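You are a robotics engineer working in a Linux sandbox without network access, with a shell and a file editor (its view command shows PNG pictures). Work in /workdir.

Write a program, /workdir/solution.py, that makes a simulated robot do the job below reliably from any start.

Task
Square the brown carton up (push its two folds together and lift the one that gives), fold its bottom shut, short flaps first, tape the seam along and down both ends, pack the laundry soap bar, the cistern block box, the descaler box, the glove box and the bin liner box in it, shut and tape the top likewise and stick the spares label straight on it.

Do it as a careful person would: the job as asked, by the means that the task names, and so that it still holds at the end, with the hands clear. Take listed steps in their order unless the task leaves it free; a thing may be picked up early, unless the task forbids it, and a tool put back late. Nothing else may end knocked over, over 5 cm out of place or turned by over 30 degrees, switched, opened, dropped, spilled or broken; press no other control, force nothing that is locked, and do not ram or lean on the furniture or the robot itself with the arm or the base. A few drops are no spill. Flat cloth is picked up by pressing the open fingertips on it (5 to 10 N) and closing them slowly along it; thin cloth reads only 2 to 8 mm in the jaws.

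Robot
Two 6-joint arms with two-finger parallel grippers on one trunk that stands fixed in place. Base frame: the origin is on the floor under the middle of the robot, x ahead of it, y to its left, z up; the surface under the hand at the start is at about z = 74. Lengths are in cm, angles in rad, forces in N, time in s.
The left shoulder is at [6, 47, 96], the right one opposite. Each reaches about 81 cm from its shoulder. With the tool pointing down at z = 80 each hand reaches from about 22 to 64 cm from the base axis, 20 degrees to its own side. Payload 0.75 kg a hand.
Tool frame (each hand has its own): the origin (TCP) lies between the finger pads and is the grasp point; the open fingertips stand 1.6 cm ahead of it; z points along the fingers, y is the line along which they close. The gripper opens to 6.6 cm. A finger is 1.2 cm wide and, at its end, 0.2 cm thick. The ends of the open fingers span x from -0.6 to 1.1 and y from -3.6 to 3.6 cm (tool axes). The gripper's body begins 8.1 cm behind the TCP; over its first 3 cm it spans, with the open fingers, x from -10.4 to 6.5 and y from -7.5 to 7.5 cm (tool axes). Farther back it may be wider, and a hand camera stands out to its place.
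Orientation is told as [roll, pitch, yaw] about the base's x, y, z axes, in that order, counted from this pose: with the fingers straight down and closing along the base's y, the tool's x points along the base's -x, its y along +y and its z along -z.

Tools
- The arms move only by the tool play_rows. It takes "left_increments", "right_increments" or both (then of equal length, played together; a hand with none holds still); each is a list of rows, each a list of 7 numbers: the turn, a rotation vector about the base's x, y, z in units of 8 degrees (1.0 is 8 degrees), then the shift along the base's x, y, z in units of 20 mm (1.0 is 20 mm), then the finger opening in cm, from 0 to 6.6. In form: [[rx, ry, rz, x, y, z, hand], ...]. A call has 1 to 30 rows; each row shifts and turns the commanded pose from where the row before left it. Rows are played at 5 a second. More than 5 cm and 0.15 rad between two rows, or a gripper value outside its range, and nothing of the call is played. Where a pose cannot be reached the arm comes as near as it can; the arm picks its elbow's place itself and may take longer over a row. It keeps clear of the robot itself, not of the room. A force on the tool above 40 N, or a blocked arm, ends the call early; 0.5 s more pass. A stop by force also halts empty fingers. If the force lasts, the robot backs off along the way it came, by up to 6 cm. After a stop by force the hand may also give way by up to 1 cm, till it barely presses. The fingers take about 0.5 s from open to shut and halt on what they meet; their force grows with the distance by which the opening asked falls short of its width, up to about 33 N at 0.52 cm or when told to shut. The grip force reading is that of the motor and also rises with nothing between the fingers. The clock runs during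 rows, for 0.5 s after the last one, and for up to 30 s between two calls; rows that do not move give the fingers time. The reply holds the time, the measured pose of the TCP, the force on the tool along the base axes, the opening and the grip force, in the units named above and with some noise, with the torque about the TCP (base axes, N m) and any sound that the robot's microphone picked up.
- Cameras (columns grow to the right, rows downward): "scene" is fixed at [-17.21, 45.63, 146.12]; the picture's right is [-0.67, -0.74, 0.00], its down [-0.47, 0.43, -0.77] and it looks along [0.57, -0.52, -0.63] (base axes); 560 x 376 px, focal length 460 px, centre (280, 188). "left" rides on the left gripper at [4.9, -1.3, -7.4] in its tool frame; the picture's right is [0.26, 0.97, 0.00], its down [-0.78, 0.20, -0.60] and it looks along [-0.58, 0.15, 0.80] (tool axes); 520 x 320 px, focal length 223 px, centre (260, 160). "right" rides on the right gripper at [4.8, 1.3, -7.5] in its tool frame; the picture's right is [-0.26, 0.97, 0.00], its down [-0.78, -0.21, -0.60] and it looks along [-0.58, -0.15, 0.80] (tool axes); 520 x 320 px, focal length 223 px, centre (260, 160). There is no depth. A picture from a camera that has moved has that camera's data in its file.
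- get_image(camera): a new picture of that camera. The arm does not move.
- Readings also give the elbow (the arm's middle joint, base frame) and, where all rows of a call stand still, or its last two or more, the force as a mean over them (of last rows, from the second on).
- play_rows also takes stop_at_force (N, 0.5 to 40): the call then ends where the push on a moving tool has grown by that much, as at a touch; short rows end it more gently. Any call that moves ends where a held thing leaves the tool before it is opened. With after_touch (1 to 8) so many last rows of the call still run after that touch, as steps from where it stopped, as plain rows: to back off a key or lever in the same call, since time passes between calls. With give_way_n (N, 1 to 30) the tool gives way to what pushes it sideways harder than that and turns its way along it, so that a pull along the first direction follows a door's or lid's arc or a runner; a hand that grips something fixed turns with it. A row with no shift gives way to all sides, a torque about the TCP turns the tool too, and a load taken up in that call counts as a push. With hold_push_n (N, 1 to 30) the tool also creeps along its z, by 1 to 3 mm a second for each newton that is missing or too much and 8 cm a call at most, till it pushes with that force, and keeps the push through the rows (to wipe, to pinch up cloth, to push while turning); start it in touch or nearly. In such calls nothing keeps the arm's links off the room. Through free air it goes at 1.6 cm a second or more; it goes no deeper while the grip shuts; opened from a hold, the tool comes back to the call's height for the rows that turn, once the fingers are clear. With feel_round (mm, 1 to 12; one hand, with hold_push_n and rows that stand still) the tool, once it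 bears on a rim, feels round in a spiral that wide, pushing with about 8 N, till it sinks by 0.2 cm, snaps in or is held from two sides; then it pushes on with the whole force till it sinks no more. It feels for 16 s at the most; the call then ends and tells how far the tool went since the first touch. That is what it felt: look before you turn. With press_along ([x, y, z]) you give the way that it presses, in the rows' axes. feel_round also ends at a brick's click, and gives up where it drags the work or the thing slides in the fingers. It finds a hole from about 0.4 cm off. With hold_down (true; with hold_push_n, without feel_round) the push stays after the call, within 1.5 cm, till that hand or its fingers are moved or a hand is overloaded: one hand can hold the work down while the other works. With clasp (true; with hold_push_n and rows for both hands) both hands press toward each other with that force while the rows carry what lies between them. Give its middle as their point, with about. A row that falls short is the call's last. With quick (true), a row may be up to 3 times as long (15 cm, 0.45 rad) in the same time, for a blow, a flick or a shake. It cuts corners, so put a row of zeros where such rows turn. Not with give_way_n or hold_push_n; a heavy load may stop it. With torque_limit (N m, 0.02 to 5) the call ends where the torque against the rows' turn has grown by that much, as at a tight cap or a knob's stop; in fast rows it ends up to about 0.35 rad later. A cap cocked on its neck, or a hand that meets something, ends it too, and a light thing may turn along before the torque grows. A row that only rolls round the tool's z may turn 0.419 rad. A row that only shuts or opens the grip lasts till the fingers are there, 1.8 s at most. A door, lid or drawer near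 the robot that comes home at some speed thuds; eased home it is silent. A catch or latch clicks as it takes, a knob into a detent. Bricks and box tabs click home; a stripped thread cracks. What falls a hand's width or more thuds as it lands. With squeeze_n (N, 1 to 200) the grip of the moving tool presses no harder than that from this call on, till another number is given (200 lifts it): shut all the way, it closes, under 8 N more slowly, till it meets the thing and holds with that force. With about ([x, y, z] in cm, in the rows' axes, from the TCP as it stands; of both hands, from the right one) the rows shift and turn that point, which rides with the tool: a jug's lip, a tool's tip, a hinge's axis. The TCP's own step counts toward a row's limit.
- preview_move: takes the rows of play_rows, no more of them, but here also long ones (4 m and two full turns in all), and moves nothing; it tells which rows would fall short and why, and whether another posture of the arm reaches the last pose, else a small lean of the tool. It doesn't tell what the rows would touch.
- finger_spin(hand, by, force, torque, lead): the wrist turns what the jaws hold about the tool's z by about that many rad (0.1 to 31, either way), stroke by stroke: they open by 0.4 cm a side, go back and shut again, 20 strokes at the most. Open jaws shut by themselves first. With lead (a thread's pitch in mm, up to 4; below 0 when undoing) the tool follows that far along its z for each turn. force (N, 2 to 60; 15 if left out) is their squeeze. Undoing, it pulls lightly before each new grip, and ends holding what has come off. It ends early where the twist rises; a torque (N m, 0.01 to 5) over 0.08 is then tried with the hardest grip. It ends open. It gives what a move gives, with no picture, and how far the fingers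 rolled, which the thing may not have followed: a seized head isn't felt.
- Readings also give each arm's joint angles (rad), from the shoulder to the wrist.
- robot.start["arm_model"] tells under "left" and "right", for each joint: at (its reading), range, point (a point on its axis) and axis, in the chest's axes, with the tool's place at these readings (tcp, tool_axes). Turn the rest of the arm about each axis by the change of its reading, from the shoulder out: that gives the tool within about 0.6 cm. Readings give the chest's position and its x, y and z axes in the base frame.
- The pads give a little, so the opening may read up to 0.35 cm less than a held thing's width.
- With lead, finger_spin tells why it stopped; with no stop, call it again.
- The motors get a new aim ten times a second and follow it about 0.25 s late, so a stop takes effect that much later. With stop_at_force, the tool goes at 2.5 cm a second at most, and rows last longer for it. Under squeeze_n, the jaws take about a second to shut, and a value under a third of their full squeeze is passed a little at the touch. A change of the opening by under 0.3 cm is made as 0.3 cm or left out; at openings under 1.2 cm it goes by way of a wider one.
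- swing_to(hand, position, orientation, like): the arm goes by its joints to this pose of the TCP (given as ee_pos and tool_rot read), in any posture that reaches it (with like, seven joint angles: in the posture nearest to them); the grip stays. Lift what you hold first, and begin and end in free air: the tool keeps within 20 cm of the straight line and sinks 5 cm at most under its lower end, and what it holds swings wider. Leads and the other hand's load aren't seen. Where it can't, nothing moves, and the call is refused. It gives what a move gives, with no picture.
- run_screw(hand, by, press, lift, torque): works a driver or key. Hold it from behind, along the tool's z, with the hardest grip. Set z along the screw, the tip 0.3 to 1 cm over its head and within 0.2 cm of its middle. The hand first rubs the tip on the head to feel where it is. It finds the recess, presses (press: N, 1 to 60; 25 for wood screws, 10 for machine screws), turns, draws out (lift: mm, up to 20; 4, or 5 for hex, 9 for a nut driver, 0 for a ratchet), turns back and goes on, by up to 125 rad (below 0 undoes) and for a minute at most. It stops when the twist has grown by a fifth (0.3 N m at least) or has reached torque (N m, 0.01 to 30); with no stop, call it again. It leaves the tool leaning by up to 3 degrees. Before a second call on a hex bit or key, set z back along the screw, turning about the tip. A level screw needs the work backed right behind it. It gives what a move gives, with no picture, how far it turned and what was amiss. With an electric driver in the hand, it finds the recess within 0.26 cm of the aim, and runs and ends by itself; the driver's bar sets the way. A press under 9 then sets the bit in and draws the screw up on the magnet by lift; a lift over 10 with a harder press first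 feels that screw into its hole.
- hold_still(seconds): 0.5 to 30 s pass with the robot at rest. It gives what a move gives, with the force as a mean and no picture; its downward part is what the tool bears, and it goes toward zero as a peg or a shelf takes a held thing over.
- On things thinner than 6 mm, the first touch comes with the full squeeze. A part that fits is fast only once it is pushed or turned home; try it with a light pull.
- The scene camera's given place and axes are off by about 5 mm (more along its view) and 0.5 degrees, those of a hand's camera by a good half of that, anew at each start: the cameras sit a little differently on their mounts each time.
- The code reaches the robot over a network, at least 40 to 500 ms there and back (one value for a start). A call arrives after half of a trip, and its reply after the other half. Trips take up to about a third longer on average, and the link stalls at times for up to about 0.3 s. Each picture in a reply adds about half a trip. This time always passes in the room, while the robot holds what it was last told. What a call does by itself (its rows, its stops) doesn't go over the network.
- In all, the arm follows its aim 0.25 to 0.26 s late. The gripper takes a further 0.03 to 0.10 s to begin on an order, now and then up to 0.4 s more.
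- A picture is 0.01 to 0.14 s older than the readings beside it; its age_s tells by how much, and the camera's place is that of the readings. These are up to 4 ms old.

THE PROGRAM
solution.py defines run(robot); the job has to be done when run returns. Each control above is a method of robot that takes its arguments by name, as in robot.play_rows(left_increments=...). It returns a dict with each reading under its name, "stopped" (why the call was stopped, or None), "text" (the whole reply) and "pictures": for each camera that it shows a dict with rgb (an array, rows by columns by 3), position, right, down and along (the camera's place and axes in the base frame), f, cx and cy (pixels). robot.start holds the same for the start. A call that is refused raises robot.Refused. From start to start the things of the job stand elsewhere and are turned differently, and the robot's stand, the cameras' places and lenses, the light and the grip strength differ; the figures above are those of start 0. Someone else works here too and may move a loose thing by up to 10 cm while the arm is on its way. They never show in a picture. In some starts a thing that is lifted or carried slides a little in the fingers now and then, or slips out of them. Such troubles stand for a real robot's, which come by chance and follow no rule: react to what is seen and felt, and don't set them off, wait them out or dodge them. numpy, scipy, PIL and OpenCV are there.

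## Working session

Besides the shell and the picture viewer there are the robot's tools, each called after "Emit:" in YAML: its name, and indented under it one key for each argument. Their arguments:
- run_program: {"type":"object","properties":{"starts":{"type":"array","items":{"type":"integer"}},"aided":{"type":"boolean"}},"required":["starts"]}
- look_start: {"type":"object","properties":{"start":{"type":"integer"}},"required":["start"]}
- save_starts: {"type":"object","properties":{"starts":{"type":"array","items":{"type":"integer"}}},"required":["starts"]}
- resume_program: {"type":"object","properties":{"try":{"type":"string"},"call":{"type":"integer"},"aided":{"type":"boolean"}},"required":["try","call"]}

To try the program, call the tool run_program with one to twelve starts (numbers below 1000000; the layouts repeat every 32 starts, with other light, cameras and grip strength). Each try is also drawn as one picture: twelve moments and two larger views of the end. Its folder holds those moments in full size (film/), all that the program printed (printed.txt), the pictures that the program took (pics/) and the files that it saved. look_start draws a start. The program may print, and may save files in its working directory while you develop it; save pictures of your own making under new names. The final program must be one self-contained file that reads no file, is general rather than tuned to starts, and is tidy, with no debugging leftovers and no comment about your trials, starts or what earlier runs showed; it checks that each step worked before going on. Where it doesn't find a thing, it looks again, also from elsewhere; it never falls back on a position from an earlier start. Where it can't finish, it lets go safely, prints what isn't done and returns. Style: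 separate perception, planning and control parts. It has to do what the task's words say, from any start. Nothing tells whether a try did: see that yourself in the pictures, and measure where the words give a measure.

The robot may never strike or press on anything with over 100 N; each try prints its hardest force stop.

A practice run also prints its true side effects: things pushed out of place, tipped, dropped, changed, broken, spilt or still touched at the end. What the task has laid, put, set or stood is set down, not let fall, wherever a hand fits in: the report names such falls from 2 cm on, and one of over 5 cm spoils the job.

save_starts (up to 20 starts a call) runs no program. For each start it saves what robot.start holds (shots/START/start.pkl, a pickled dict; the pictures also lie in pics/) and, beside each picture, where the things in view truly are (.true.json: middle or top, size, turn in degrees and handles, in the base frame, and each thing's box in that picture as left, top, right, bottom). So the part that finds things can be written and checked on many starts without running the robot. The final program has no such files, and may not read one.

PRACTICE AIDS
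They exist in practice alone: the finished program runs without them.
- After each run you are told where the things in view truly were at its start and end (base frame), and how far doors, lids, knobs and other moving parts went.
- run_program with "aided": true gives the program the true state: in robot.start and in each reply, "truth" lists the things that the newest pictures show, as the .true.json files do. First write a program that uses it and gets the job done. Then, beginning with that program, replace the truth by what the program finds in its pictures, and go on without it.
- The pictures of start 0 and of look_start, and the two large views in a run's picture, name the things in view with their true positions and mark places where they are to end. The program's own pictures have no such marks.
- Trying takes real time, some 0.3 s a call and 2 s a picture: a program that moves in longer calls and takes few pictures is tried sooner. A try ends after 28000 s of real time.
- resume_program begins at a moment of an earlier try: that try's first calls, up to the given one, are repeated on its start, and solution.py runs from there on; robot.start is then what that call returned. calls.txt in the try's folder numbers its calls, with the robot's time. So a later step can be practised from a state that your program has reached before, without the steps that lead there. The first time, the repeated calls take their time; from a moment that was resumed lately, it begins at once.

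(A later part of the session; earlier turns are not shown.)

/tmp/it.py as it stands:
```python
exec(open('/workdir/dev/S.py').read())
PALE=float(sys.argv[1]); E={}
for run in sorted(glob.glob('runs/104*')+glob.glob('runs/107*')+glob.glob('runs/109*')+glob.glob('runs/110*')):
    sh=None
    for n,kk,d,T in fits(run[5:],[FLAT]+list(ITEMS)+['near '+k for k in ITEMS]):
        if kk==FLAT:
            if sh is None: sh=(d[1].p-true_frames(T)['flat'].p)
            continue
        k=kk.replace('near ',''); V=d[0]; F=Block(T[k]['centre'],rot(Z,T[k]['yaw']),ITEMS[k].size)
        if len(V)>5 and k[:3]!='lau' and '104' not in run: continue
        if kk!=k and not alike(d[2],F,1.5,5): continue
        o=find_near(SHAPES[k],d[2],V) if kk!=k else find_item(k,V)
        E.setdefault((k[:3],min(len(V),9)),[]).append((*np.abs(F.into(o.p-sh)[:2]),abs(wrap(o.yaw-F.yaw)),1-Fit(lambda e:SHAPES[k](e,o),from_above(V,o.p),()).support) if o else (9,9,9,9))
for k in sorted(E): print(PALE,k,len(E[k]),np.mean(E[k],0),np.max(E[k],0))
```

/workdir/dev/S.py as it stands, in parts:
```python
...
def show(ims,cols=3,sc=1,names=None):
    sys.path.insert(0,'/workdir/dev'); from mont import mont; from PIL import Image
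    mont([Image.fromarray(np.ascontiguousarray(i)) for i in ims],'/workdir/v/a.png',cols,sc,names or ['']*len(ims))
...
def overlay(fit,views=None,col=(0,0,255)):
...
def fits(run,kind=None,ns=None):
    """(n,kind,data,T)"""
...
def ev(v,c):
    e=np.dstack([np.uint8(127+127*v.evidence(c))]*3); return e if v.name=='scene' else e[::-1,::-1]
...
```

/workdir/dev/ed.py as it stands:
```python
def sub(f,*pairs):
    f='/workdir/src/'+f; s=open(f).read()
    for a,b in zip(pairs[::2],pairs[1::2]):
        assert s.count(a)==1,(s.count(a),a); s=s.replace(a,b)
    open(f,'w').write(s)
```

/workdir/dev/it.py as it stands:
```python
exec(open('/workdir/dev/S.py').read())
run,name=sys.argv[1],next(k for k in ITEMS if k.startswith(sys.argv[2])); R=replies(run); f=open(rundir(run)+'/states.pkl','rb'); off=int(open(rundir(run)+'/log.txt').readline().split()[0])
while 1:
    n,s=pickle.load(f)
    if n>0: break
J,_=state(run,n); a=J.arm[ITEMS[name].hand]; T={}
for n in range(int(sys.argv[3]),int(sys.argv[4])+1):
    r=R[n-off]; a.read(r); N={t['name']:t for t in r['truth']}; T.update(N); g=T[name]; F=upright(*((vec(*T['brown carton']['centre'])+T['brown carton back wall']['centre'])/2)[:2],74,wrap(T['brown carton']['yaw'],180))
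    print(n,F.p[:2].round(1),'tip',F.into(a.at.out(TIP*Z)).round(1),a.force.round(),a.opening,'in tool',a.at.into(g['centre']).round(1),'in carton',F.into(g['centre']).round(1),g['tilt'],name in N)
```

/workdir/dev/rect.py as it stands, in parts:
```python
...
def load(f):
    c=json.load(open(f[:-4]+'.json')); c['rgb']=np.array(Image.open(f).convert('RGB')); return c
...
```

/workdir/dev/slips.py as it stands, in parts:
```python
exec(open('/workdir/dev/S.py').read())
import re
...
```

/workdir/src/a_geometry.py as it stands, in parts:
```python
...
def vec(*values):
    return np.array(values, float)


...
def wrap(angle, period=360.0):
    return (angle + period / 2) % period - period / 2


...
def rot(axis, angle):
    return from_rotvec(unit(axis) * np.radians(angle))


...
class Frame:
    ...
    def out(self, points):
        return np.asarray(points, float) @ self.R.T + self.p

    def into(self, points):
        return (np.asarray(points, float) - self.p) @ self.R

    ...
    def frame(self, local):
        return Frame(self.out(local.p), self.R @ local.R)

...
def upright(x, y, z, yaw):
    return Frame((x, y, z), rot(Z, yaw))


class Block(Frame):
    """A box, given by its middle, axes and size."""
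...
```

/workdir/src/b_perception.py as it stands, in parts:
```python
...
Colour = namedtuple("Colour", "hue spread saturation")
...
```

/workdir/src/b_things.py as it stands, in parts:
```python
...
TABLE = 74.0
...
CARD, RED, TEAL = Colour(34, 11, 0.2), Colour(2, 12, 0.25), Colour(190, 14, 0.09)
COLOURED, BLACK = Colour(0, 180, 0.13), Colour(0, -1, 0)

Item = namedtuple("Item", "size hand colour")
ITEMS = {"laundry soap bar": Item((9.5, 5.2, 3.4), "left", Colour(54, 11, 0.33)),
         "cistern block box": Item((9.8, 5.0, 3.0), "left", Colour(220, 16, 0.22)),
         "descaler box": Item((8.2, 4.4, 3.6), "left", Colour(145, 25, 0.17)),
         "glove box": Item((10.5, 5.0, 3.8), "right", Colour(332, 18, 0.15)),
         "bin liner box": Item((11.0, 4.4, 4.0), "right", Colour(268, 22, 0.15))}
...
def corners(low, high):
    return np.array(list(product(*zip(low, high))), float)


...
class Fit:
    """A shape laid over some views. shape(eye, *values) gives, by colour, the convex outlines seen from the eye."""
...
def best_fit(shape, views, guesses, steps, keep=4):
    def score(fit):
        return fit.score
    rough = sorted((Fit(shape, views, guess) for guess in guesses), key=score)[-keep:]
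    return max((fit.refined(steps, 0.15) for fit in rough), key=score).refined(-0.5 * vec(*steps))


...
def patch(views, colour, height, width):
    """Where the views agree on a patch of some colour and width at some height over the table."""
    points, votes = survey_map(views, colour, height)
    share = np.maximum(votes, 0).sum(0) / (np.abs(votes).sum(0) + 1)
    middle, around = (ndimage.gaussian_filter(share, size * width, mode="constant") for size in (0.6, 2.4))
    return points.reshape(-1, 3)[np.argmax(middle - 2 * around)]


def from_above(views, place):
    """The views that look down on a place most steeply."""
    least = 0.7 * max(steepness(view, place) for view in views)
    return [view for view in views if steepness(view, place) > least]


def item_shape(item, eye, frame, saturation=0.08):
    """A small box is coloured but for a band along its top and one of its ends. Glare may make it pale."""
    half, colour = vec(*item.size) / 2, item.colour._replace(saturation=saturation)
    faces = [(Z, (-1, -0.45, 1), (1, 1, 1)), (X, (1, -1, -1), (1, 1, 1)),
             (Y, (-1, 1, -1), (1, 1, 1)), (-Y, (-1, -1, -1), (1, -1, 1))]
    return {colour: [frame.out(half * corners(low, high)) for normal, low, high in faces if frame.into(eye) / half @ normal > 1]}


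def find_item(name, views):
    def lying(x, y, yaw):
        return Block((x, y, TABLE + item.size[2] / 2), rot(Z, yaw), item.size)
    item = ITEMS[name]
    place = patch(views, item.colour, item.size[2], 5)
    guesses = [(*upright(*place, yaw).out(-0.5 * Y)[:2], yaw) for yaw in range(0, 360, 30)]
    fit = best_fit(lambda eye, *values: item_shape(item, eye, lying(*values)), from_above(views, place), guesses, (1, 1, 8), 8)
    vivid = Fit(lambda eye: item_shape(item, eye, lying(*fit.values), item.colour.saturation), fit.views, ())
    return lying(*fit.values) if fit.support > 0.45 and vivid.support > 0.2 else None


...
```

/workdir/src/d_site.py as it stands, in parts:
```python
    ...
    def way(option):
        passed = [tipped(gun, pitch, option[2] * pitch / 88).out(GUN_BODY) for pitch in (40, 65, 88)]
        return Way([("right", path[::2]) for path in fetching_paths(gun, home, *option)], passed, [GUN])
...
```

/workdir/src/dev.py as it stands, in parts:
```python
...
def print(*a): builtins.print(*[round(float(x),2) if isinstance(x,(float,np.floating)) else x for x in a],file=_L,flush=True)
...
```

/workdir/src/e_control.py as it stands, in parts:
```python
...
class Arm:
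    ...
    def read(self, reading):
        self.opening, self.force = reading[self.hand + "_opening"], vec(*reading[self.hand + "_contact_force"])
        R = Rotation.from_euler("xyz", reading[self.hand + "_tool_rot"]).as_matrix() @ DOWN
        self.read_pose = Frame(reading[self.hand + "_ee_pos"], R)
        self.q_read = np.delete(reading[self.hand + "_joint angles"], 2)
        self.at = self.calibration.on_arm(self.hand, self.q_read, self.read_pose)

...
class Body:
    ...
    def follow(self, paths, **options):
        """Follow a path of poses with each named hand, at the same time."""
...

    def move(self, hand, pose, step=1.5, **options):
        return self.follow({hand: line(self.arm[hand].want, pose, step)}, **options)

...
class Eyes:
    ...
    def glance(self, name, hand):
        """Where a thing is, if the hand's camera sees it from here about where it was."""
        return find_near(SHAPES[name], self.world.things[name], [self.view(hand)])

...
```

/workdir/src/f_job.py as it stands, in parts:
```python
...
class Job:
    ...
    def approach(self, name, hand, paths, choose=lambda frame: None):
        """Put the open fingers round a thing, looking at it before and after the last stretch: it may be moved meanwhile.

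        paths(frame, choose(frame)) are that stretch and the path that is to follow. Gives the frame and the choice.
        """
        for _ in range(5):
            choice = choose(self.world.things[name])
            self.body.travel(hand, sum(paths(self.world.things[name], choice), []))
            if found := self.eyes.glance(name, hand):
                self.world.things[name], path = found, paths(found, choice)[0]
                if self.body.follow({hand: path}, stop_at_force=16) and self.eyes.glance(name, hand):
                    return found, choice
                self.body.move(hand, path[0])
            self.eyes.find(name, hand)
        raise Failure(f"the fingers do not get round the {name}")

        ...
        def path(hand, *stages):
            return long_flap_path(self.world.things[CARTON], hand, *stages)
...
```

```bash
cd /workdir && export OMP_NUM_THREADS=1 && cat > /tmp/t.py <<'E'
exec(open('/workdir/dev/S.py').read())
ims=[]
for n,k,(V,o),T in fits('148_start82','laundry'):
    if n<340: continue
    item=ITEMS[k]; place=patch(V,item.colour,item.size[2],5); t=T[k]
    def lying(x,y,yaw): return Block((x, y, TABLE + item.size[2] / 2), rot(Z, yaw), item.size)
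    guesses = [(*upright(*place, yaw).out(-0.5 * Y)[:2], yaw) for yaw in range(0, 360, 30)]
    fit = best_fit(lambda eye, *values: item_shape(item, eye, lying(*values)), from_above(V, place), guesses, (1, 1, 8), 8)
    vivid = Fit(lambda eye: item_shape(item, eye, lying(*fit.values), item.colour.saturation), fit.views, ())
    print(n,len(V),place,t['centre'],t['yaw'],fit.values,round(fit.support,2),round(vivid.support,2),len(fit.views))
    if n==355: ims=overlay(fit,V)+[ev(v,item.colour) for v in V]
show(ims,3,.8)
E
python3 /tmp/t.py; sed -n '/^class View/,/^def /p' src/b_perception.py
```

```text
355 3 [32.5 48.  77.4] [33.4, 46.3, 75.7] 88.0 [ 27.48  52.62 101.76] 0.98 0.0 3
378 11 [32.5 48.  77.4] [33.4, 46.3, 75.7] 88.0 [ 28.13  47.99 352.25] 0.92 0.24 8
383 3 [32.5 48.  77.4] [33.4, 46.3, 75.7] 88.0 [ 23.49  53.49 286.51] 0.99 0.0 3
408 11 [33.  49.  77.4] [33.4, 46.3, 75.7] 88.0 [ 26.23  53.83 256.76] 0.99 0.0 8
413 3 [32.  48.  77.4] [33.4, 46.3, 75.7] 88.0 [ 21.89  40.36 280.08] 0.99 0.0 3
438 12 [33.  49.  77.4] [33.4, 46.3, 75.7] 88.0 [33.9  46.29 88.04] 0.94 0.67 9
443 3 [32.5 48.  77.4] [33.4, 46.3, 75.7] 88.0 [33.85 46.31 88.46] 0.96 0.72 3
class View(Frame):
    """A picture, with its camera's place and axes (right, down, along)."""

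    def __init__(self, name, picture, q):
        axes = np.column_stack([picture["right"], picture["down"], picture["along"]])
        super().__init__(picture["position"], Rotation.from_matrix(axes).as_matrix())
        self.name, self.q, self.given = name, q, Frame(self.p, self.R)
        self.rgb, self.f = np.asarray(picture["rgb"], np.uint8), picture["f"]
        self.centre = vec(picture["cx"], picture["cy"]) - 0.5
        self.hsv, self.known = None, {}

    def project(self, points):
        local = self.into(points)
        return local[..., :2] / np.maximum(local[..., 2:], 0.1) * self.f + self.centre

    def rays(self, pixels):
        flat = (np.asarray(pixels, float) - self.centre) / self.f
        return np.concatenate([flat, np.ones_like(flat[..., :1])], -1) @ self.R.T

    def sample(self, image, points):
        """An image's values at a grid of points; zero outside the picture."""
        pixels = np.where(self.into(points)[..., 2:] > 2, self.project(points), -9).astype(np.float32)
        return cv2.remap(image, pixels, None, cv2.INTER_LINEAR)

    def balance(self, white):
        self.hsv = cv2.cvtColor((cv2.GaussianBlur(self.rgb, (0, 0), 0.8) / white).astype(np.float32), cv2.COLOR_RGB2HSV)
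        return self

    def evidence(self, colour):
        """For each pixel: 1 if it has the colour, 0 if the black robot may hide it, else below 0."""
        if colour not in self.known:
            hue, saturation, light = cv2.split(self.hsv)
            has = (np.abs(wrap(hue - colour.hue)) <= colour.spread) & (saturation >= colour.saturation)
            dark = (light < 0.55) & (saturation * light < 0.12)
            has = cv2.morphologyEx(np.uint8(has & ~dark), cv2.MORPH_CLOSE, np.ones((7, 7)))
            self.known[colour] = cv2.GaussianBlur(np.float32(np.where(has, 1, -AGAINST * ~dark)), (0, 0), 1.5)
        return self.known[colour]

    def ahead(self, points):
        """The corners of that part of a convex solid which is ahead of the camera."""
        depth = self.into(points)[:, 2:] - 1.5
        front = depth[:, 0] > 0
        cuts = [points[front] + (p - points[front]) * depth[front] / (depth[front] - d)
                for p, d in zip(points[~front], depth[~front])]
        return np.vstack([points[front], *cuts])

    def covered(self, colour, outlines):
        """The evidence in the pixels that convex outlines cover."""
        hulls = [self.project(points) for points in map(self.ahead, outlines) if len(points)]
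        if not hulls:
            return np.zeros(0)
        corners = np.vstack(hulls)
        low, high = (np.clip(ends, 0, self.rgb.shape[1::-1]).astype(int) for ends in (corners.min(0), corners.max(0) + 2))
        if (low >= high).any():
            return np.zeros(0)
        canvas = np.zeros((high - low)[::-1], np.uint8)
        for hull in hulls:
            cv2.fillConvexPoly(canvas, cv2.convexHull(np.int32(16 * (hull - low))), 1, shift=4)
        return self.evidence(colour)[low[1]:high[1], low[0]:high[0]][canvas.view(bool)]


class Calibration:
    """How the arms and cameras differ from their readings.

    For each camera: the shift and turn of its mount; for those on an arm also the
    shift of the arm's foot and the offsets of its joints.
    """

    SPREAD = np.array([
        *[[0.2, 0.2, 0.4] + [0.004] * 3 + [0.4, 0.4, 0.08] + [0.015, 0.005, 0.008, 0.05, 0.025, 0.045]] * 2,
        [0.4, 0.4, 0.7] + [0.007] * 3 + [0.0] * 9])

    def __init__(self, values=None):
        table = np.zeros(self.SPREAD.shape)
        if values is not None:
            table[self.SPREAD > 0] = values * self.SPREAD[self.SPREAD > 0]
        rows = dict(zip((*HANDS, "scene"), table))
        self.mount = {name: Frame(row[:3], from_rotvec(row[3:6])) for name, row in rows.items()}
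        self.foot = {hand: rows[hand][6:9] for hand in HANDS}
        self.offset = {hand: rows[hand][9:] for hand in HANDS}

    def on_arm(self, hand, q, frame):
        """Where a frame that rides on the tool truly is, at these joint readings."""
        read, true = Frame(*forward(hand, q)[:2]), Frame(*forward(hand, q + self.offset[hand])[:2])
        return Frame(true.out(read.into(frame.p)) + self.foot[hand], true.R @ read.R.T @ frame.R)

    def camera(self, view):
        frame = self.on_arm(view.name, view.q, view.given) if view.name in HANDS else view.given
        return Frame(frame.out(self.mount[view.name].p), frame.R @ self.mount[view.name].R)

    def correct(self, view):
        frame = self.camera(view)
        view.p, view.R = frame.p, frame.R
        return view


def finger_mask(views):
```

View /workdir/v/a.png

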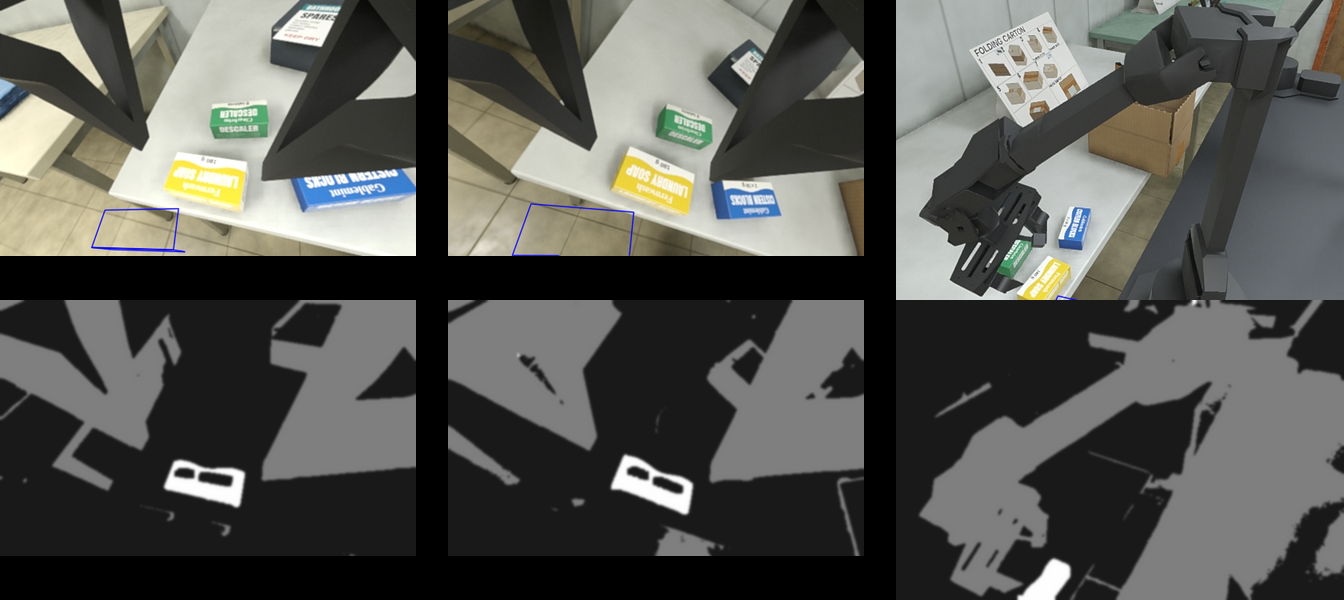

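```bash
cd /workdir && sed -n 118,312p src/b_things.py; grep -n "AGAINST =" src/*.py
```

```text
def find_flat(views):
    """The flat carton's frame on the table. Its x points from the fold with the short wall on top to the other one."""
    outline = corners(FLAT_SIZE * (-0.5, -0.5, 0), FLAT_SIZE * (0.5, 0.5, 0.9))
    place = patch(views, CARD, 1, 25)
    views, guesses = from_above(views, place), [(*place[:2], yaw) for yaw in range(0, 180, 15)]
    fit = best_fit(lambda eye, x, y, yaw: {CARD: [upright(x, y, TABLE, yaw).out(outline)]}, views, guesses, (1, 1, 3), 2)
    x, y, yaw = fit.values

    def slits(frame):
        """How much darker than its surroundings the card is where the slits between the flaps would be."""
        points = grid(frame, np.arange(-6.5, -0.4, 0.1), np.r_[-12:-6, 7:13]) + 1.3 * Z
        lines = np.hstack([view.sample(view.hsv[..., 2], points)[:, view.sample(view.evidence(CARD), points[::60]).min(0) > 0]
                           for view in views])
        return np.sum(1 - lines.min(0) / np.median(lines, axis=0)) / (lines.shape[1] + 1)
    return max((upright(x, y, TABLE, yaw + turn) for turn in (0, 180)), key=slits) if fit.support > 0.85 else None


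# The gun's frame: origin where the handle begins, x toward the roller, y toward the roll, z up as it lies.
GUN_HEIGHT, HUB = 2.9, vec(5.7, 2.7, 2.5)
CIRCLE = np.array([(cosd(a), sind(a), 0) for a in range(0, 360, 20)])
HANDLE = corners((-13.1, -1.05, -1.2), (-0.1, 1.05, 1.2))


def gun_shape(eye, gun):
    """The red handle and hub. From below, a grey plate hides all but the end of the one and the edge of the other."""
    handle, hub = HANDLE, HUB + 3.6 * CIRCLE
    if gun.into(eye)[2] < 0:
        handle, hub = np.minimum(handle, (-5, 9, 9)), hub[hub[:, 1] > 3.5] * (1, 1, -1)
    return {RED: [gun.out(handle), gun.out(hub)]}


def find_gun(views):
    """The gun on the table, whichever side is up."""
    def fitted(lie, reddest, support):
        def lying(x, y, yaw):
            return Frame((x, y, TABLE + GUN_HEIGHT), rot(Z, yaw) @ lie)
        guesses = [(*lying(*place[:2], yaw).out(-part)[:2], yaw) for yaw in range(0, 360, 8) for part in reddest]
        fit = best_fit(lambda eye, *values: gun_shape(eye, lying(*values)), from_above(views, place), guesses, (0.8, 0.8, 4))
        return lying(*fit.values) if fit.support > support else None
    place = patch(views, RED, GUN_HEIGHT + HUB[2], 7)
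    return fitted(np.eye(3), [HUB], 0.75) or fitted(rot(Y, -4) @ rot(X, 180), [HUB, HUB + 2 * Y, -5 * X, -8 * X], 0.6)


def label_shape(label, ground):
    """The teal band at the end of the label to which its x points, and a margin of what the label lies on."""
    end, side = LABEL_LENGTH / 2, LABEL_WIDTH / 2
    parts = {TEAL: [((end - 2.3, -side, 0), (end, side, 0))],
             ground: [((-2, way * side, 0), (end, way * (side + 1.6), 0)) for way in (1, -1)]
             + [((end, -side, 0), (end + 2, side, 0))]}
    return {colour: [label.out(corners(*ends)) for ends in outlines] for colour, outlines in parts.items()}


def band_shape(eye, label):
    return {TEAL: label_shape(label, BLACK)[TEAL]}


def find_label(views, height=FEEDER_HEIGHT, ground=BLACK):
    def lying(x, y, yaw):
        return upright(*vec(x, y, TABLE + height) - rot(Z, yaw) @ X * (LABEL_LENGTH / 2 - 1.15), yaw)
    place = patch(views, TEAL, height, 3)
    views, guesses = from_above(views, place), [(*place[:2], yaw) for yaw in range(-72, 73, 12)]
    label = lying(*best_fit(lambda eye, *values: label_shape(lying(*values), ground), views, guesses, (0.8, 0.8, 4)).values)
    return label if Fit(lambda eye: band_shape(eye, label), views, ()).support > 0.3 else None


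SHAPES = {GUN: gun_shape, LABEL: lambda eye, label: label_shape(label, BLACK),
          **{name: partial(item_shape, item, saturation=0.55 * item.colour.saturation) for name, item in ITEMS.items()}}


def find_near(shape, frame, views):
    """Where exactly a thing lies, if it still lies about at a frame."""
    fit = best_fit(lambda eye, *values: shape(eye, frame.moved(*values)), views, [(0, 0, 0)], (0.8, 0.8, 4))
    found = frame.moved(*fit.values)
    return found if fit.support > 0.5 and alike(frame, found, 1.3, 7) else None


def slid(held, swivel, x=0.0, z=0.0, roll=0.0):
    """A frame in the tool's frame after it has moved between the pads. To roll, it has to prise them apart."""
    R = rot(Z, roll) @ rot(Y, swivel)
    return Frame(vec(x, 0, z) + Z - R @ Z, R).frame(held)


def find_held(shape, tool, held, views, support):
    """Where a thing lies in the tool's frame that lay at `held` in it."""
    guesses, steps = [(angle, 0, 0) for angle in (-30, -15, 0, 15, 30)], (4, 0.5, 0.5)
    fit = best_fit(lambda eye, *values: shape(eye, tool.frame(slid(held, *values))), views, guesses, steps, 2)
    return slid(held, *fit.refined(steps).values) if fit.support > support else None


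def find_leaflet(spots):
    """The leaning sheet on which most of the spots beyond the things lie, as a thick block."""
    spots = spots[span((50, -70, TABLE + 3), (98, 40, TABLE + 30)).distance(spots) < 0]

    def on_sheet(R):
        depths = spots @ R[:, 0]
        counts, edges = np.histogram(depths, np.arange(-60, 120, 0.5))
        return spots[np.abs(depths - edges[np.convolve(counts, (1, 1)).argmax()]) < 0.5] @ R
    R = max((rot(Z, yaw) @ rot(Y, lean) for yaw in range(-40, 41) for lean in range(20, 41, 2)), key=lambda R: len(on_sheet(R)))
    if len(on_sheet(R)) < 40:
        return None
    low, high = np.percentile(on_sheet(R), (1.5, 98.5), axis=0) + ((0, -7, -6), (10, 3, 1))
    return Block(R @ (low + high) / 2, R, high - low)


def find_table(views):
    """The space over the grey table top."""
    points, votes = survey_map(views, COLOURED, 0)
    grey = points[votes.sum(0) < -0.7 * np.abs(votes).sum(0) - 0.05]

    def edge(inward, low, high):
        counts, places = np.histogram(grey @ inward, np.arange(low, high, 0.5) + 0.25)
        return places[np.convolve(counts, (1, 1, 1, -1, -1, -1), "valid").argmax() + 3]
    return span((edge(X, 14, 38), edge(Y, -90, -58), 0), (100, -edge(-Y, -78, -44), 2 * TABLE))


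class Carton(Frame):
    """The erected carton: the middle of its walls, with x along the long ones and z toward the flaps to be worked on.

    `flaps` are the angles by which the near, far, right and left one are folded in;
    `skirt` is how far open flaps stand out at the other end.
    """

    def __init__(self, p, R, skirt, flaps=(0, 0, 0, 0), shear=0.0):
        super().__init__(p, R)
        self.skirt, self.flaps, self.shear = skirt, vec(*flaps), shear
        self.rim, self.across = Frame(self.out(WALL / 2 * Z), R), rot(Z, shear) @ Y

    def outlines(self):
        along, across = (HALF_LENGTH + 0.15) * X, (HALF_WIDTH + 0.15) * self.across
        parts = [corners((-1, -1, -WALL - self.skirt), (1, 1, 0.2)) @ (along, across, Z)]
        for middle, half, angle in zip((-along, along, -across, across), (across, across, along, along), self.flaps):
            flap = (FLAP + 0.2) * (Z * cosd(angle) - unit(middle) * sind(angle))
            parts.append(corners((1, -0.97, 0), (1, 0.97, 1)) @ (middle, half, flap))
        return [self.rim.out(part) for part in parts]

    @property
    def bulk(self):
        points = self.into(np.vstack(self.outlines()))
        return self.block(span(points.min(0), points.max(0)))


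def varied(carton, x, y, yaw, shear, *long_flaps):
    """The carton moved, sheared and with its long flaps turned. Any flap that is folded in keeps it nearly square."""
    play = 3 if carton.skirt < 1 or carton.flaps[0] > UPRIGHT else 40
    flaps = (*carton.flaps[:2], *np.minimum(long_flaps or carton.flaps[2:], 90))
    return Carton(carton.p + (x, y, 0), rot(Z, yaw) @ carton.R, carton.skirt, flaps, np.clip(shear, -play, play))


def floor_ignored(view, near_edge):
    """The wooden floor, which shows before the table's near edge, looks like card."""
    pixels = np.dstack(np.indices(view.rgb.shape[:2])[::-1])
    past_edge = view.rays(pixels) @ np.cross(vec(near_edge + 1, 0, TABLE) - view.p, Y) > 0
    other = copy(view)
    other.known = {CARD: np.minimum(view.evidence(CARD), past_edge)}
    return other


def find_carton(guesses, views):
    """The carton, standing on the same side as the one of some guesses that fits best."""
    def rough(guess):
        places = [(x, y, 0, guess.shear) for x, y in product((-8, 0, 8), repeat=2)]
        return best_fit(lambda eye, *values: {CARD: varied(guess, *values).outlines()}, views, places, (2, 2, 5, 5), 2)
    fit, guess = max(((rough(guess), guess) for guess in guesses), key=lambda pair: pair[0].score)
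    fit = Fit(fit.shape, views, (*fit.values, *guess.flaps[2:])).refined((0.5, 0.5, 2, 3, -6, -6))
    return varied(guess, *fit.values) if fit.support > 0.8 else None


class World:
    """What is known of the table, and a frame for each thing that stands on it."""

    BULK = {GUN: [span((-13.3, -1.1, -1.2), (0, 1.1, 1.2)), span((0, -2.7, -2.9), (11.1, 8.1, 2.9)),
                  span((11, -4.5, -2.9), (17.4, 0, 2.9))],
            FEEDER: [span((-3.4, -6, -FEEDER_HEIGHT), (8.4, 6, 0))],
            LABEL: [span((-LABEL_LENGTH / 2, -LABEL_WIDTH / 2, -0.3), (0, LABEL_WIDTH / 2, 0.1))],
            FLAT: [span(FLAT_SIZE * (-0.5, -0.5, 0), FLAT_SIZE * (0.5, 0.5, 1.3))]}

    def __init__(self):
        self.table = None
        self.things = {"unseen things": span((15, -80, 60), (90, 80, 84)), "unseen leaflet": span((60, -55, 60), (90, 12, 102))}

    def bulk(self, name, frame=None):
        frame = frame or self.things[name]
        if name in self.BULK:
            return [frame.block(part) for part in self.BULK[name]]
        return [frame.bulk if name == CARTON else frame]

    def obstacles(self, ignore=()):
        return [PLATFORM] + [block for name in self.things if name not in ignore for block in self.bulk(name)]

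    def on_table(self, points, margin):
        return self.table.distance(points).max() < -margin

    @property
    def near_edge(self):
        return self.table.p[0] - self.table.size[0] / 2
src/b_perception.py:8:AGAINST = 0.8
```

```bash
cd /workdir && export OMP_NUM_THREADS=1 && cat > /tmp/t.py <<'E'
exec(open('/workdir/dev/S.py').read())
def variant(name,views,sats):
    item=ITEMS[name]
    def lying(x,y,yaw): return Block((x, y, TABLE + item.size[2] / 2), rot(Z, yaw), item.size)
    place = patch(views, item.colour, item.size[2], 5)
    guesses = [(*upright(*place, yaw).out(-0.5 * Y)[:2], yaw) for yaw in range(0, 360, 30)]
    def shape(eye,*v):
        (c,o),=item_shape(item,eye,lying(*v)).items(); return {c._replace(saturation=s):o for s in sats}
    fit = best_fit(shape, from_above(views, place), guesses, (1, 1, 8), 8)
    vivid = Fit(lambda eye: item_shape(item, eye, lying(*fit.values), item.colour.saturation), fit.views, ())
    return fit.values,fit.support,vivid.support
out=[]
for d in sorted(glob.glob('/workdir/runs/14[58]_*')+glob.glob('/workdir/runs/138_*'))[int(sys.argv[1])::2]:
    run=os.path.basename(d)
    try:
      for n,k,(V,o),T in fits(run,list(ITEMS)):
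        if k not in T: continue
        t=T[k]; s=ITEMS[k].colour.saturation; row=[]
        for sats in ((0.08,),(0.08,s),(0.55*s,)):
            v,a,b=variant(k,V,sats); row.append((np.hypot(*(v[:2]-t['centre'][:2])),abs(wrap(v[2]-t['yaw'],180)),a,b))
        out.append((run,n,k,len(V),t['centre'],t['tilt'],row))
    except Exception as e: print(run,repr(e))
    pickle.dump(out,open(f'/tmp/items{sys.argv[1]}.pkl','wb'))
E
(timeout 560 python3 /tmp/t.py 0 & timeout 560 python3 /tmp/t.py 1; wait); cat > /tmp/u.py <<'E'
import pickle,numpy as np
np.set_printoptions(precision=2,suppress=True,linewidth=200)
O=sum((pickle.load(open(f'/tmp/items{i}.pkl','rb')) for i in (0,1)),[]); A=np.array([o[-1] for o in O]); print(len(O),len({o[0] for o in O}))
for i in range(A.shape[1]): print(np.percentile(A[:,i,0],(50,90,99)),np.percentile(A[:,i,1],(50,90,99)),np.percentile(A[:,i,2],(0,1,10)),np.percentile(A[:,i,3],(0,1,10)))
for o,a in zip(O,A):
    if a[:,0].max()>1.0 or a[:,1].max()>6: print(o[0],o[1],o[2][:3],o[3],o[4],o[5],*a)
E
python3 /tmp/u.py
```

```text
383 36
[0.31 0.66 6.1 ] [ 0.45  1.19 11.39] [0.6  0.75 0.9 ] [0.   0.2  0.72]
[0.32 0.63 0.78] [0.41 1.11 1.9 ] [0.57 0.67 0.82] [0.52 0.59 0.72]
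[0.32 0.66 0.79] [0.39 1.11 2.28] [0.6  0.7  0.87] [0.   0.56 0.72]
145_start66 544 bin 3 [59.0, -62.0, 76.0] 0 [1.04 1.89 0.94 0.87] [0.98 0.28 0.91 0.87] [0.98 0.29 0.93 0.87]
145_start66 553 bin 3 [59.0, -62.0, 76.0] 0 [1.   0.65 0.94 0.86] [0.98 0.74 0.9  0.86] [0.99 0.74 0.93 0.86]
145_start70 52 cis 21 [28.3, 35.7, 75.5] 0 [1.05 0.29 0.97 0.56] [0.37 0.13 0.83 0.68] [0.33 0.57 0.8  0.67]
148_start82 355 lau 3 [33.4, 46.3, 75.7] 0 [ 8.66 13.76  0.98  0.  ] [0.56 0.18 0.85 0.74] [0.56 0.59 0.89 0.74]
148_start82 378 lau 11 [33.4, 46.3, 75.7] 0 [ 5.53 84.25  0.92  0.24] [0.47 0.17 0.74 0.63] [0.49 0.36 0.74 0.63]
148_start82 383 lau 3 [33.4, 46.3, 75.7] 0 [12.24 18.51  0.99  0.  ] [0.55 0.1  0.87 0.74] [0.52 0.05 0.92 0.74]
148_start82 408 lau 11 [33.4, 46.3, 75.7] 0 [10.4  11.24  0.99  0.  ] [0.58 0.11 0.66 0.55] [0.61 0.31 0.68 0.55]
148_start82 413 lau 3 [33.4, 46.3, 75.7] 0 [12.95 12.08  0.99  0.  ] [0.52 0.37 0.93 0.87] [12.88 41.98  0.99  0.  ]
```

```bash
cd /workdir && export OMP_NUM_THREADS=1 && PYTHONPATH=dev python3 - <<'E'
from ed import sub
sub('b_things.py','''def item_shape(item, eye, frame, saturation=0.08):
    """A small box is coloured but for a band along its top and one of its ends. Glare may make it pale."""
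    half, colour = vec(*item.size) / 2, item.colour._replace(saturation=saturation)
''','''def item_shape(item, saturations, eye, frame):
    """A small box is coloured but for a band along its top and one of its ends. Glare may make it pale."""
    half = vec(*item.size) / 2
''','''    return {colour: [frame.out(half * corners(low, high)) for normal, low, high in faces if frame.into(eye) / half @ normal > 1]}
''','''    outlines = [frame.out(half * corners(low, high)) for normal, low, high in faces if frame.into(eye) / half @ normal > 1]
    return {item.colour._replace(saturation=saturation): outlines for saturation in saturations}
''','''    item = ITEMS[name]
    place = patch(views, item.colour, item.size[2], 5)
    guesses = [(*upright(*place, yaw).out(-0.5 * Y)[:2], yaw) for yaw in range(0, 360, 30)]
    fit = best_fit(lambda eye, *values: item_shape(item, eye, lying(*values)), from_above(views, place), guesses, (1, 1, 8), 8)
    vivid = Fit(lambda eye: item_shape(item, eye, lying(*fit.values), item.colour.saturation), fit.views, ())
''','''
    def shape(*saturations):
        return lambda eye, *values: item_shape(item, saturations, eye, lying(*values))
    item = ITEMS[name]
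    place = patch(views, item.colour, item.size[2], 5)
    guesses = [(*upright(*place, yaw).out(-0.5 * Y)[:2], yaw) for yaw in range(0, 360, 30)]
    fit = best_fit(shape(PALE, item.colour.saturation), from_above(views, place), guesses, (1, 1, 8), 8)
    vivid = Fit(shape(item.colour.saturation), fit.views, fit.values)
''','partial(item_shape, item, saturation=0.55 * item.colour.saturation)','partial(item_shape, item, [0.55 * item.colour.saturation])',
'''COLOURED, BLACK = Colour(0, 180, 0.13), Colour(0, -1, 0)
''','''COLOURED, BLACK = Colour(0, 180, 0.13), Colour(0, -1, 0)
PALE = 0.08
''')
sub('f_job.py','''                if self.body.follow({hand: path}, stop_at_force=16) and self.eyes.glance(name, hand):''',
'''                if self.body.probe(hand, path) and self.eyes.glance(name, hand):''')
sub('e_control.py','''    def move(self, hand, pose, step=1.5, **options):''','''    def probe(self, hand, path):
        """Follow a path unless something is in the way. The first stretch only turns the joints' friction round."""
        self.follow({hand: path[:2]})
        return self.follow({hand: path[2:]}, stop_at_force=16)

    def move(self, hand, pose, step=1.5, **options):''')
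E
grep -n "stop_at_force\|item_shape" src/[a-f]*.py; sed -n '/^433 STEP/,/STEP 14/p' runs/148_start80/log.txt | cut -c1-200;
```

```text
src/b_things.py:94:def item_shape(item, saturations, eye, frame):
src/b_things.py:108:        return lambda eye, *values: item_shape(item, saturations, eye, lying(*values))
src/b_things.py:189:          **{name: partial(item_shape, item, [0.55 * item.colour.saturation]) for name, item in ITEMS.items()}}
src/e_control.py:138:        if not played and "stop_at_force" not in options:
src/e_control.py:145:        return self.follow({hand: path[2:]}, stop_at_force=16)
433 STEP 11
433 pack descale
   c 445 5 (36.2 -6.6 -3) sh3 [ 0  0 -1 -5] e[-0.   0.3 -0. ] y-3.0 bb90 fb90 lb90 rb90 lw89
451 park descale
  ! 458 ['stopped in row 5 (left hand): the held thing left the tool; the commanded pose is now the measured one']
Trying again: a move ended early (stopped in row 5 (left hand): the held thing left the tool; the commanded pose is now the measured one).
   c 474 5 (36.2 -6.6 -4) sh3 [ 0  0 -1 -5] e[ 0.   0.3 -0. ] y-3.0 bb90 fb90 lb90 rb90 lw89
474 pack descale
   c 486 5 (36.2 -6.6 -3) sh3 [ 0  0 -1 -5] e[ 0.   0.3 -0. ] y-3.0 bb90 fb90 lb90 rb90 lw89
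492 park descale
   in lau[ 5.6 -5.8  2.4]1 cis[-5.9 -5.5  2.2]0 des[6.5 0.7 2.5]1
520 STEP 12
520 pack glove b
   c 532 5 (36.2 -6.6 -3) sh3 [ 0  0 -1 -5] e[ 0.   0.3 -0. ] y-3.0 bb90 fb90 lb90 rb90 lw89
   in lau[ 5.5 -5.9  2.4]0 cis[-5.9 -5.5  2.2]0 des[6.5 0.6 2.5]0 glo[-5.7  5.2  2.6]-5
552 STEP 13
552 pack bin lin
   c 564 5 (36.4 -6.0 -5) sh3 [ 0  0 -1 -5] e[ 0.1  0.3 -0. ] y-4.0 bb90 fb90 lb90 rb90 lw89
  ! 574 ["stopped in row 2 (right hand): the force on the tool changed by as much as was asked; the commanded pose now lies on the row's line, as far along as the tool got"]
   g 584 bin lin e(-0.5 -0.3 0) -> e(-0.9 -0.3 0)
   in lau[ 5.6 -5.8  2.4]1 cis[-5.8 -5.6  2.2]0 des[6.5 0.8 2.5]1 glo[-5.7  5.9  2.6]0 bin[-3.3 -0.1  2.7]3t4
596 STEP 14
```

```bash
cd /workdir && python3 dev/it.py 148_start80 bin 583 596 | cut -c1-200; grep -n "def packing_paths" -B24 -A22 src/d_plan.py; grep -h "   in " runs/148_*/log.txt | grep bin | cut -c1-140
```

```text
238-# Planning: the things to be packed
239-# ======================================================================
240-
241-# Each thing's place on the carton's floor, how far ahead of its middle it is gripped, and how the hand
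242-# tilts toward the robot and leans to the left so that the gripper's body fits between the flaps.
243-Slot = namedtuple("Slot", "x y ahead tilt lean")
244-SLOTS = dict(zip(ITEMS, (Slot(6.0, -4.8, -1.0, 28, 25), Slot(-5.8, -5.5, 1.5, 0, 25), Slot(6.8, 0.5, -1.2, 33, 0),
245-                         Slot(-5.6, 5.3, 1.3, 0, -25), Slot(-4.6, 0.0, 0.6, 0, 0))))
246-BITE = 1.9
247-
248-
249-def item_reach(item, ahead, tilt, turn):
250-    """Down to where the fingers stand on either side of a thing that lies flat."""
251-    R = item.R @ rot(Z, turn)
252-    tool = R @ rot(Y, -tilt) @ DOWN
253-    return advance(Pose(item.p + R @ vec(ahead, 0, item.size[2] / 2 - BITE) - TIP * tool[:, 2], tool, OPEN))
254-
255-
256-def packing_pose(x, tilt, y, height, lean, grip):
257-    """Carton frame, on the table: the fingertips at a place in the open carton."""
258-    R = rot(X, -lean) @ rot(Y, -tilt) @ DOWN
259-    return Pose(vec(x, y, height) - TIP * R[:, 2], R, grip)
260-
261-
262:def packing_paths(floor, name):
263-    """By stages: in over the flap on the hand's side, down until the thing's lower edge is on the floor, and out."""
264-    slot, ((_, width, height), hand, _) = SLOTS[name], ITEMS[name]
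265-    side, free = SIDE[hand][1], width + 0.9
266-    low = 0.8 + (height - BITE) * cosd(slot.lean) + width / 2 * abs(sind(slot.lean))
267-    way = [(side * y, z, side * 25) for y, z in ((-1, 25), (-2, 18.5), (-4.3, 15.5), (-4.3, 11))] + [(slot.y, 7.5, slot.lean)]
268-    stages = {"in": [(*key, 0) for key in way], "down": [(*way[-1], 0), (slot.y, low, slot.lean, 0)],
269-              "out": [(*key, free) for key in [(slot.y, low, slot.lean)] + way[::-1]]}
270-    return {stage: [floor.pose(pose) for pose in sweep(partial(packing_pose, slot.x + slot.ahead, slot.tilt), keys)]
271-            for stage, keys in stages.items()}
272-
273-
274-# ======================================================================
275-# Planning: the tape gun
276-# ======================================================================
277-
278-ROLLER, NOSE, GUN_WEIGHT = vec(16.2, -3.3, 0), vec(17.2, -3.3, -2.9), 3.5
279-GUN_BODY = np.vstack([block.surface() for block in World.BULK[GUN]])
280-GUN_GRASP = Pose(vec(-1.7, 0, -0.5), tool_axes(rot(Y, -15) @ -Z, X), 0.0)
281-GUN_IN_TOOL = Frame(*GUN_GRASP[:2]).inverse
282-
283-
284-def holding(gun, held, push=np.zeros(3)):
   in lau[ 5.8 -5.8  2.4]1 cis[-6.1 -5.5  2.2]0 des[6.7 0.8 2.5]1 glo[-5.8  6.   2.6]0 bin[-4.2  0.3  2.7]-2
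   in lau[ 6.3 -5.6  2.4]3 cis[-5.7 -6.   2.2]0 des[6.8 0.9 2.5]0 glo[-5.6  6.   2.6]0 bin[-4.6  0.   2.7]0
   in lau[ 5.9 -5.6  2.4]-1 cis[-6.  -5.7  2.2]1 des[6.7 0.9 2.5]1 glo[-5.4  6.   2.6]0 bin[-4.6  0.2  2.7]1
   in lau[ 5.6 -5.8  2.4]1 cis[-5.8 -5.6  2.2]0 des[6.5 0.8 2.5]1 glo[-5.7  5.9  2.6]0 bin[-3.3 -0.1  2.7]3t4
   in lau[ 6.  -5.8  2.4]1t1 cis[-5.8 -5.9  2.2]0t1 des[6.8 0.6 2.6]0t1 glo[-5.6  6.   2.8]0t1 bin[-3.4  0.3  2.8]1t4
   in lau[ 5.4 -5.9  2.4]-1 cis[-6.2 -5.8  2.2]0 des[6.6 0.5 2.5]-2 glo[-5.5  6.   2.6]0 bin[-4.6  0.   2.7]-1
   in lau[ 6.3 -5.4  2.4]1 cis[-5.7 -5.8  2.2]0 des[6.7 0.8 2.5]0 glo[-5.5  6.   2.6]0 bin[-4.3  0.3  2.7]-1
   in lau[ 6.  -5.6  2.4]3 cis[-6.  -5.8  2.2]2 des[6.6 0.9 2.5]2 glo[-5.8  5.8  2.6]0 bin[-5.1 -0.1  2.7]1
   in lau[ 6.  -5.6  2.4]3 cis[-5.6 -5.9  2.2]0 des[6.7 0.6 2.5]-1 glo[-5.6  6.   2.6]0 bin[-4.5  0.1  2.7]0
   in lau[ 6.2 -5.4  2.4]1 cis[-5.5 -5.8  2.2]1 des[6.8 1.2 2.5]4 glo[-5.4  6.   2.6]0 bin[-4.4 -0.2  2.7]0
   in lau[ 5.9 -5.5  2.4]2 cis[-5.9 -5.5  2.2]-1 des[6.8 0.9 2.5]-1 glo[-5.4  6.   2.6]0 bin[-4.4  0.2  2.7]-1Traceback (most recent call last):
  File "/workdir/dev/it.py", line 8, in <module>
    r=R[n-off]; a.read(r); N={t['name']:t for t in r['truth']}; T.update(N); g=T[name]; F=upright(*((vec(*T['brown carton']['centre'])+T['brown carton back wall']['centre'])/2)[:2],74,wrap(T['brown carton']['yaw'],180))
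                                                                                                                                       ~^^^^^^^^^^^^^^^^^^^^^^^^^^
KeyError: 'brown carton back wall'
```

```bash
cd /workdir && python3 dev/it.py 148_start80 bin 556 596 | tail -13 | cut -c1-200
```

```text
584 [36.3 -6.4] tip [ 24.6 -66.1   1.7] [ 2. -2.  3.] 6.61 in tool [-0.1  0.2  1.3] in carton [ 24.7 -65.9   2. ] 0 True
585 [36.3 -6.4] tip [ 24.4 -66.1   1.3] [-1.  0.  1.] 4.27 in tool [-0.3  0.2  0.9] in carton [ 24.6 -65.8   2. ] 0 True
586 [36.3 -6.4] tip [ 24.4 -66.2   7.9] [ 1. -1. -6.] 4.27 in tool [-0.3  0.3  0.9] in carton [ 24.6 -65.8   8.6] 0 True
587 [36.3 -6.4] tip [ 22.5 -24.4  26.4] [14.  3.  2.] 4.27 in tool [0.1 0.5 1.6] in carton [ 22.4 -23.9  26.4] 17 True
588 [36.3 -6.4] tip [-4.1  1.6 24.5] [8. 9. 0.] 4.27 in tool [0.3 0.2 1.9] in carton [-4.3  1.9 24.3] 25 True
589 [36.3 -6.4] tip [-3.9  4.7 13.5] [0. 2. 2.] 4.27 in tool [0.3 0.1 1.8] in carton [-4.1  4.9 13.3] 25 True
590 [36.3 -6.4] tip [-3.3  0.9  4.4] [-1. -3. 18.] 4.44 in tool [ 0.3 -0.1 -0.2] in carton [-3.6  0.8  6.2] 9 True
591 [36.3 -6.4] tip [-3.3  0.9  4.3] [-1. -3. 18.] 5.32 in tool [ 0.3 -0.   0.2] in carton [-3.7  0.8  5.7] 23 True
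592 [36.3 -6.3] tip [-3.7  4.5 12.9] [ 0.  1. -6.] 5.32 in tool [-0.4 -8.4  9. ] in carton [-3.3 -0.1  2.7] 4 True
593 [36.3 -6.3] tip [-3.8  1.3 24.8] [ 0.  0. -4.] 5.32 in tool [ -0.5 -10.5  21.1] in carton [-3.3 -0.1  2.7] 4 True
594 [36.3 -6.3] tip [-3.8  1.3 24.9] [ 0.  1. -5.] 5.32 in tool [ -0.4 -10.6  21.2] in carton [-3.3 -0.1  2.7] 4 True
595 [36.3 -6.3] tip [-1.3 -2.2 24.1] [-8. -9. -3.] 6.61 in tool [-3.6  1.5 22.8] in carton [-3.3 -0.1  2.7] 4 True
596 [36.3 -6.3] tip [-1.3 -2.2 24.1] [-8. -9. -3.] 6.61 in tool [-3.6  1.5 22.8] in carton [-3.3 -0.1  2.7] 4 True
```

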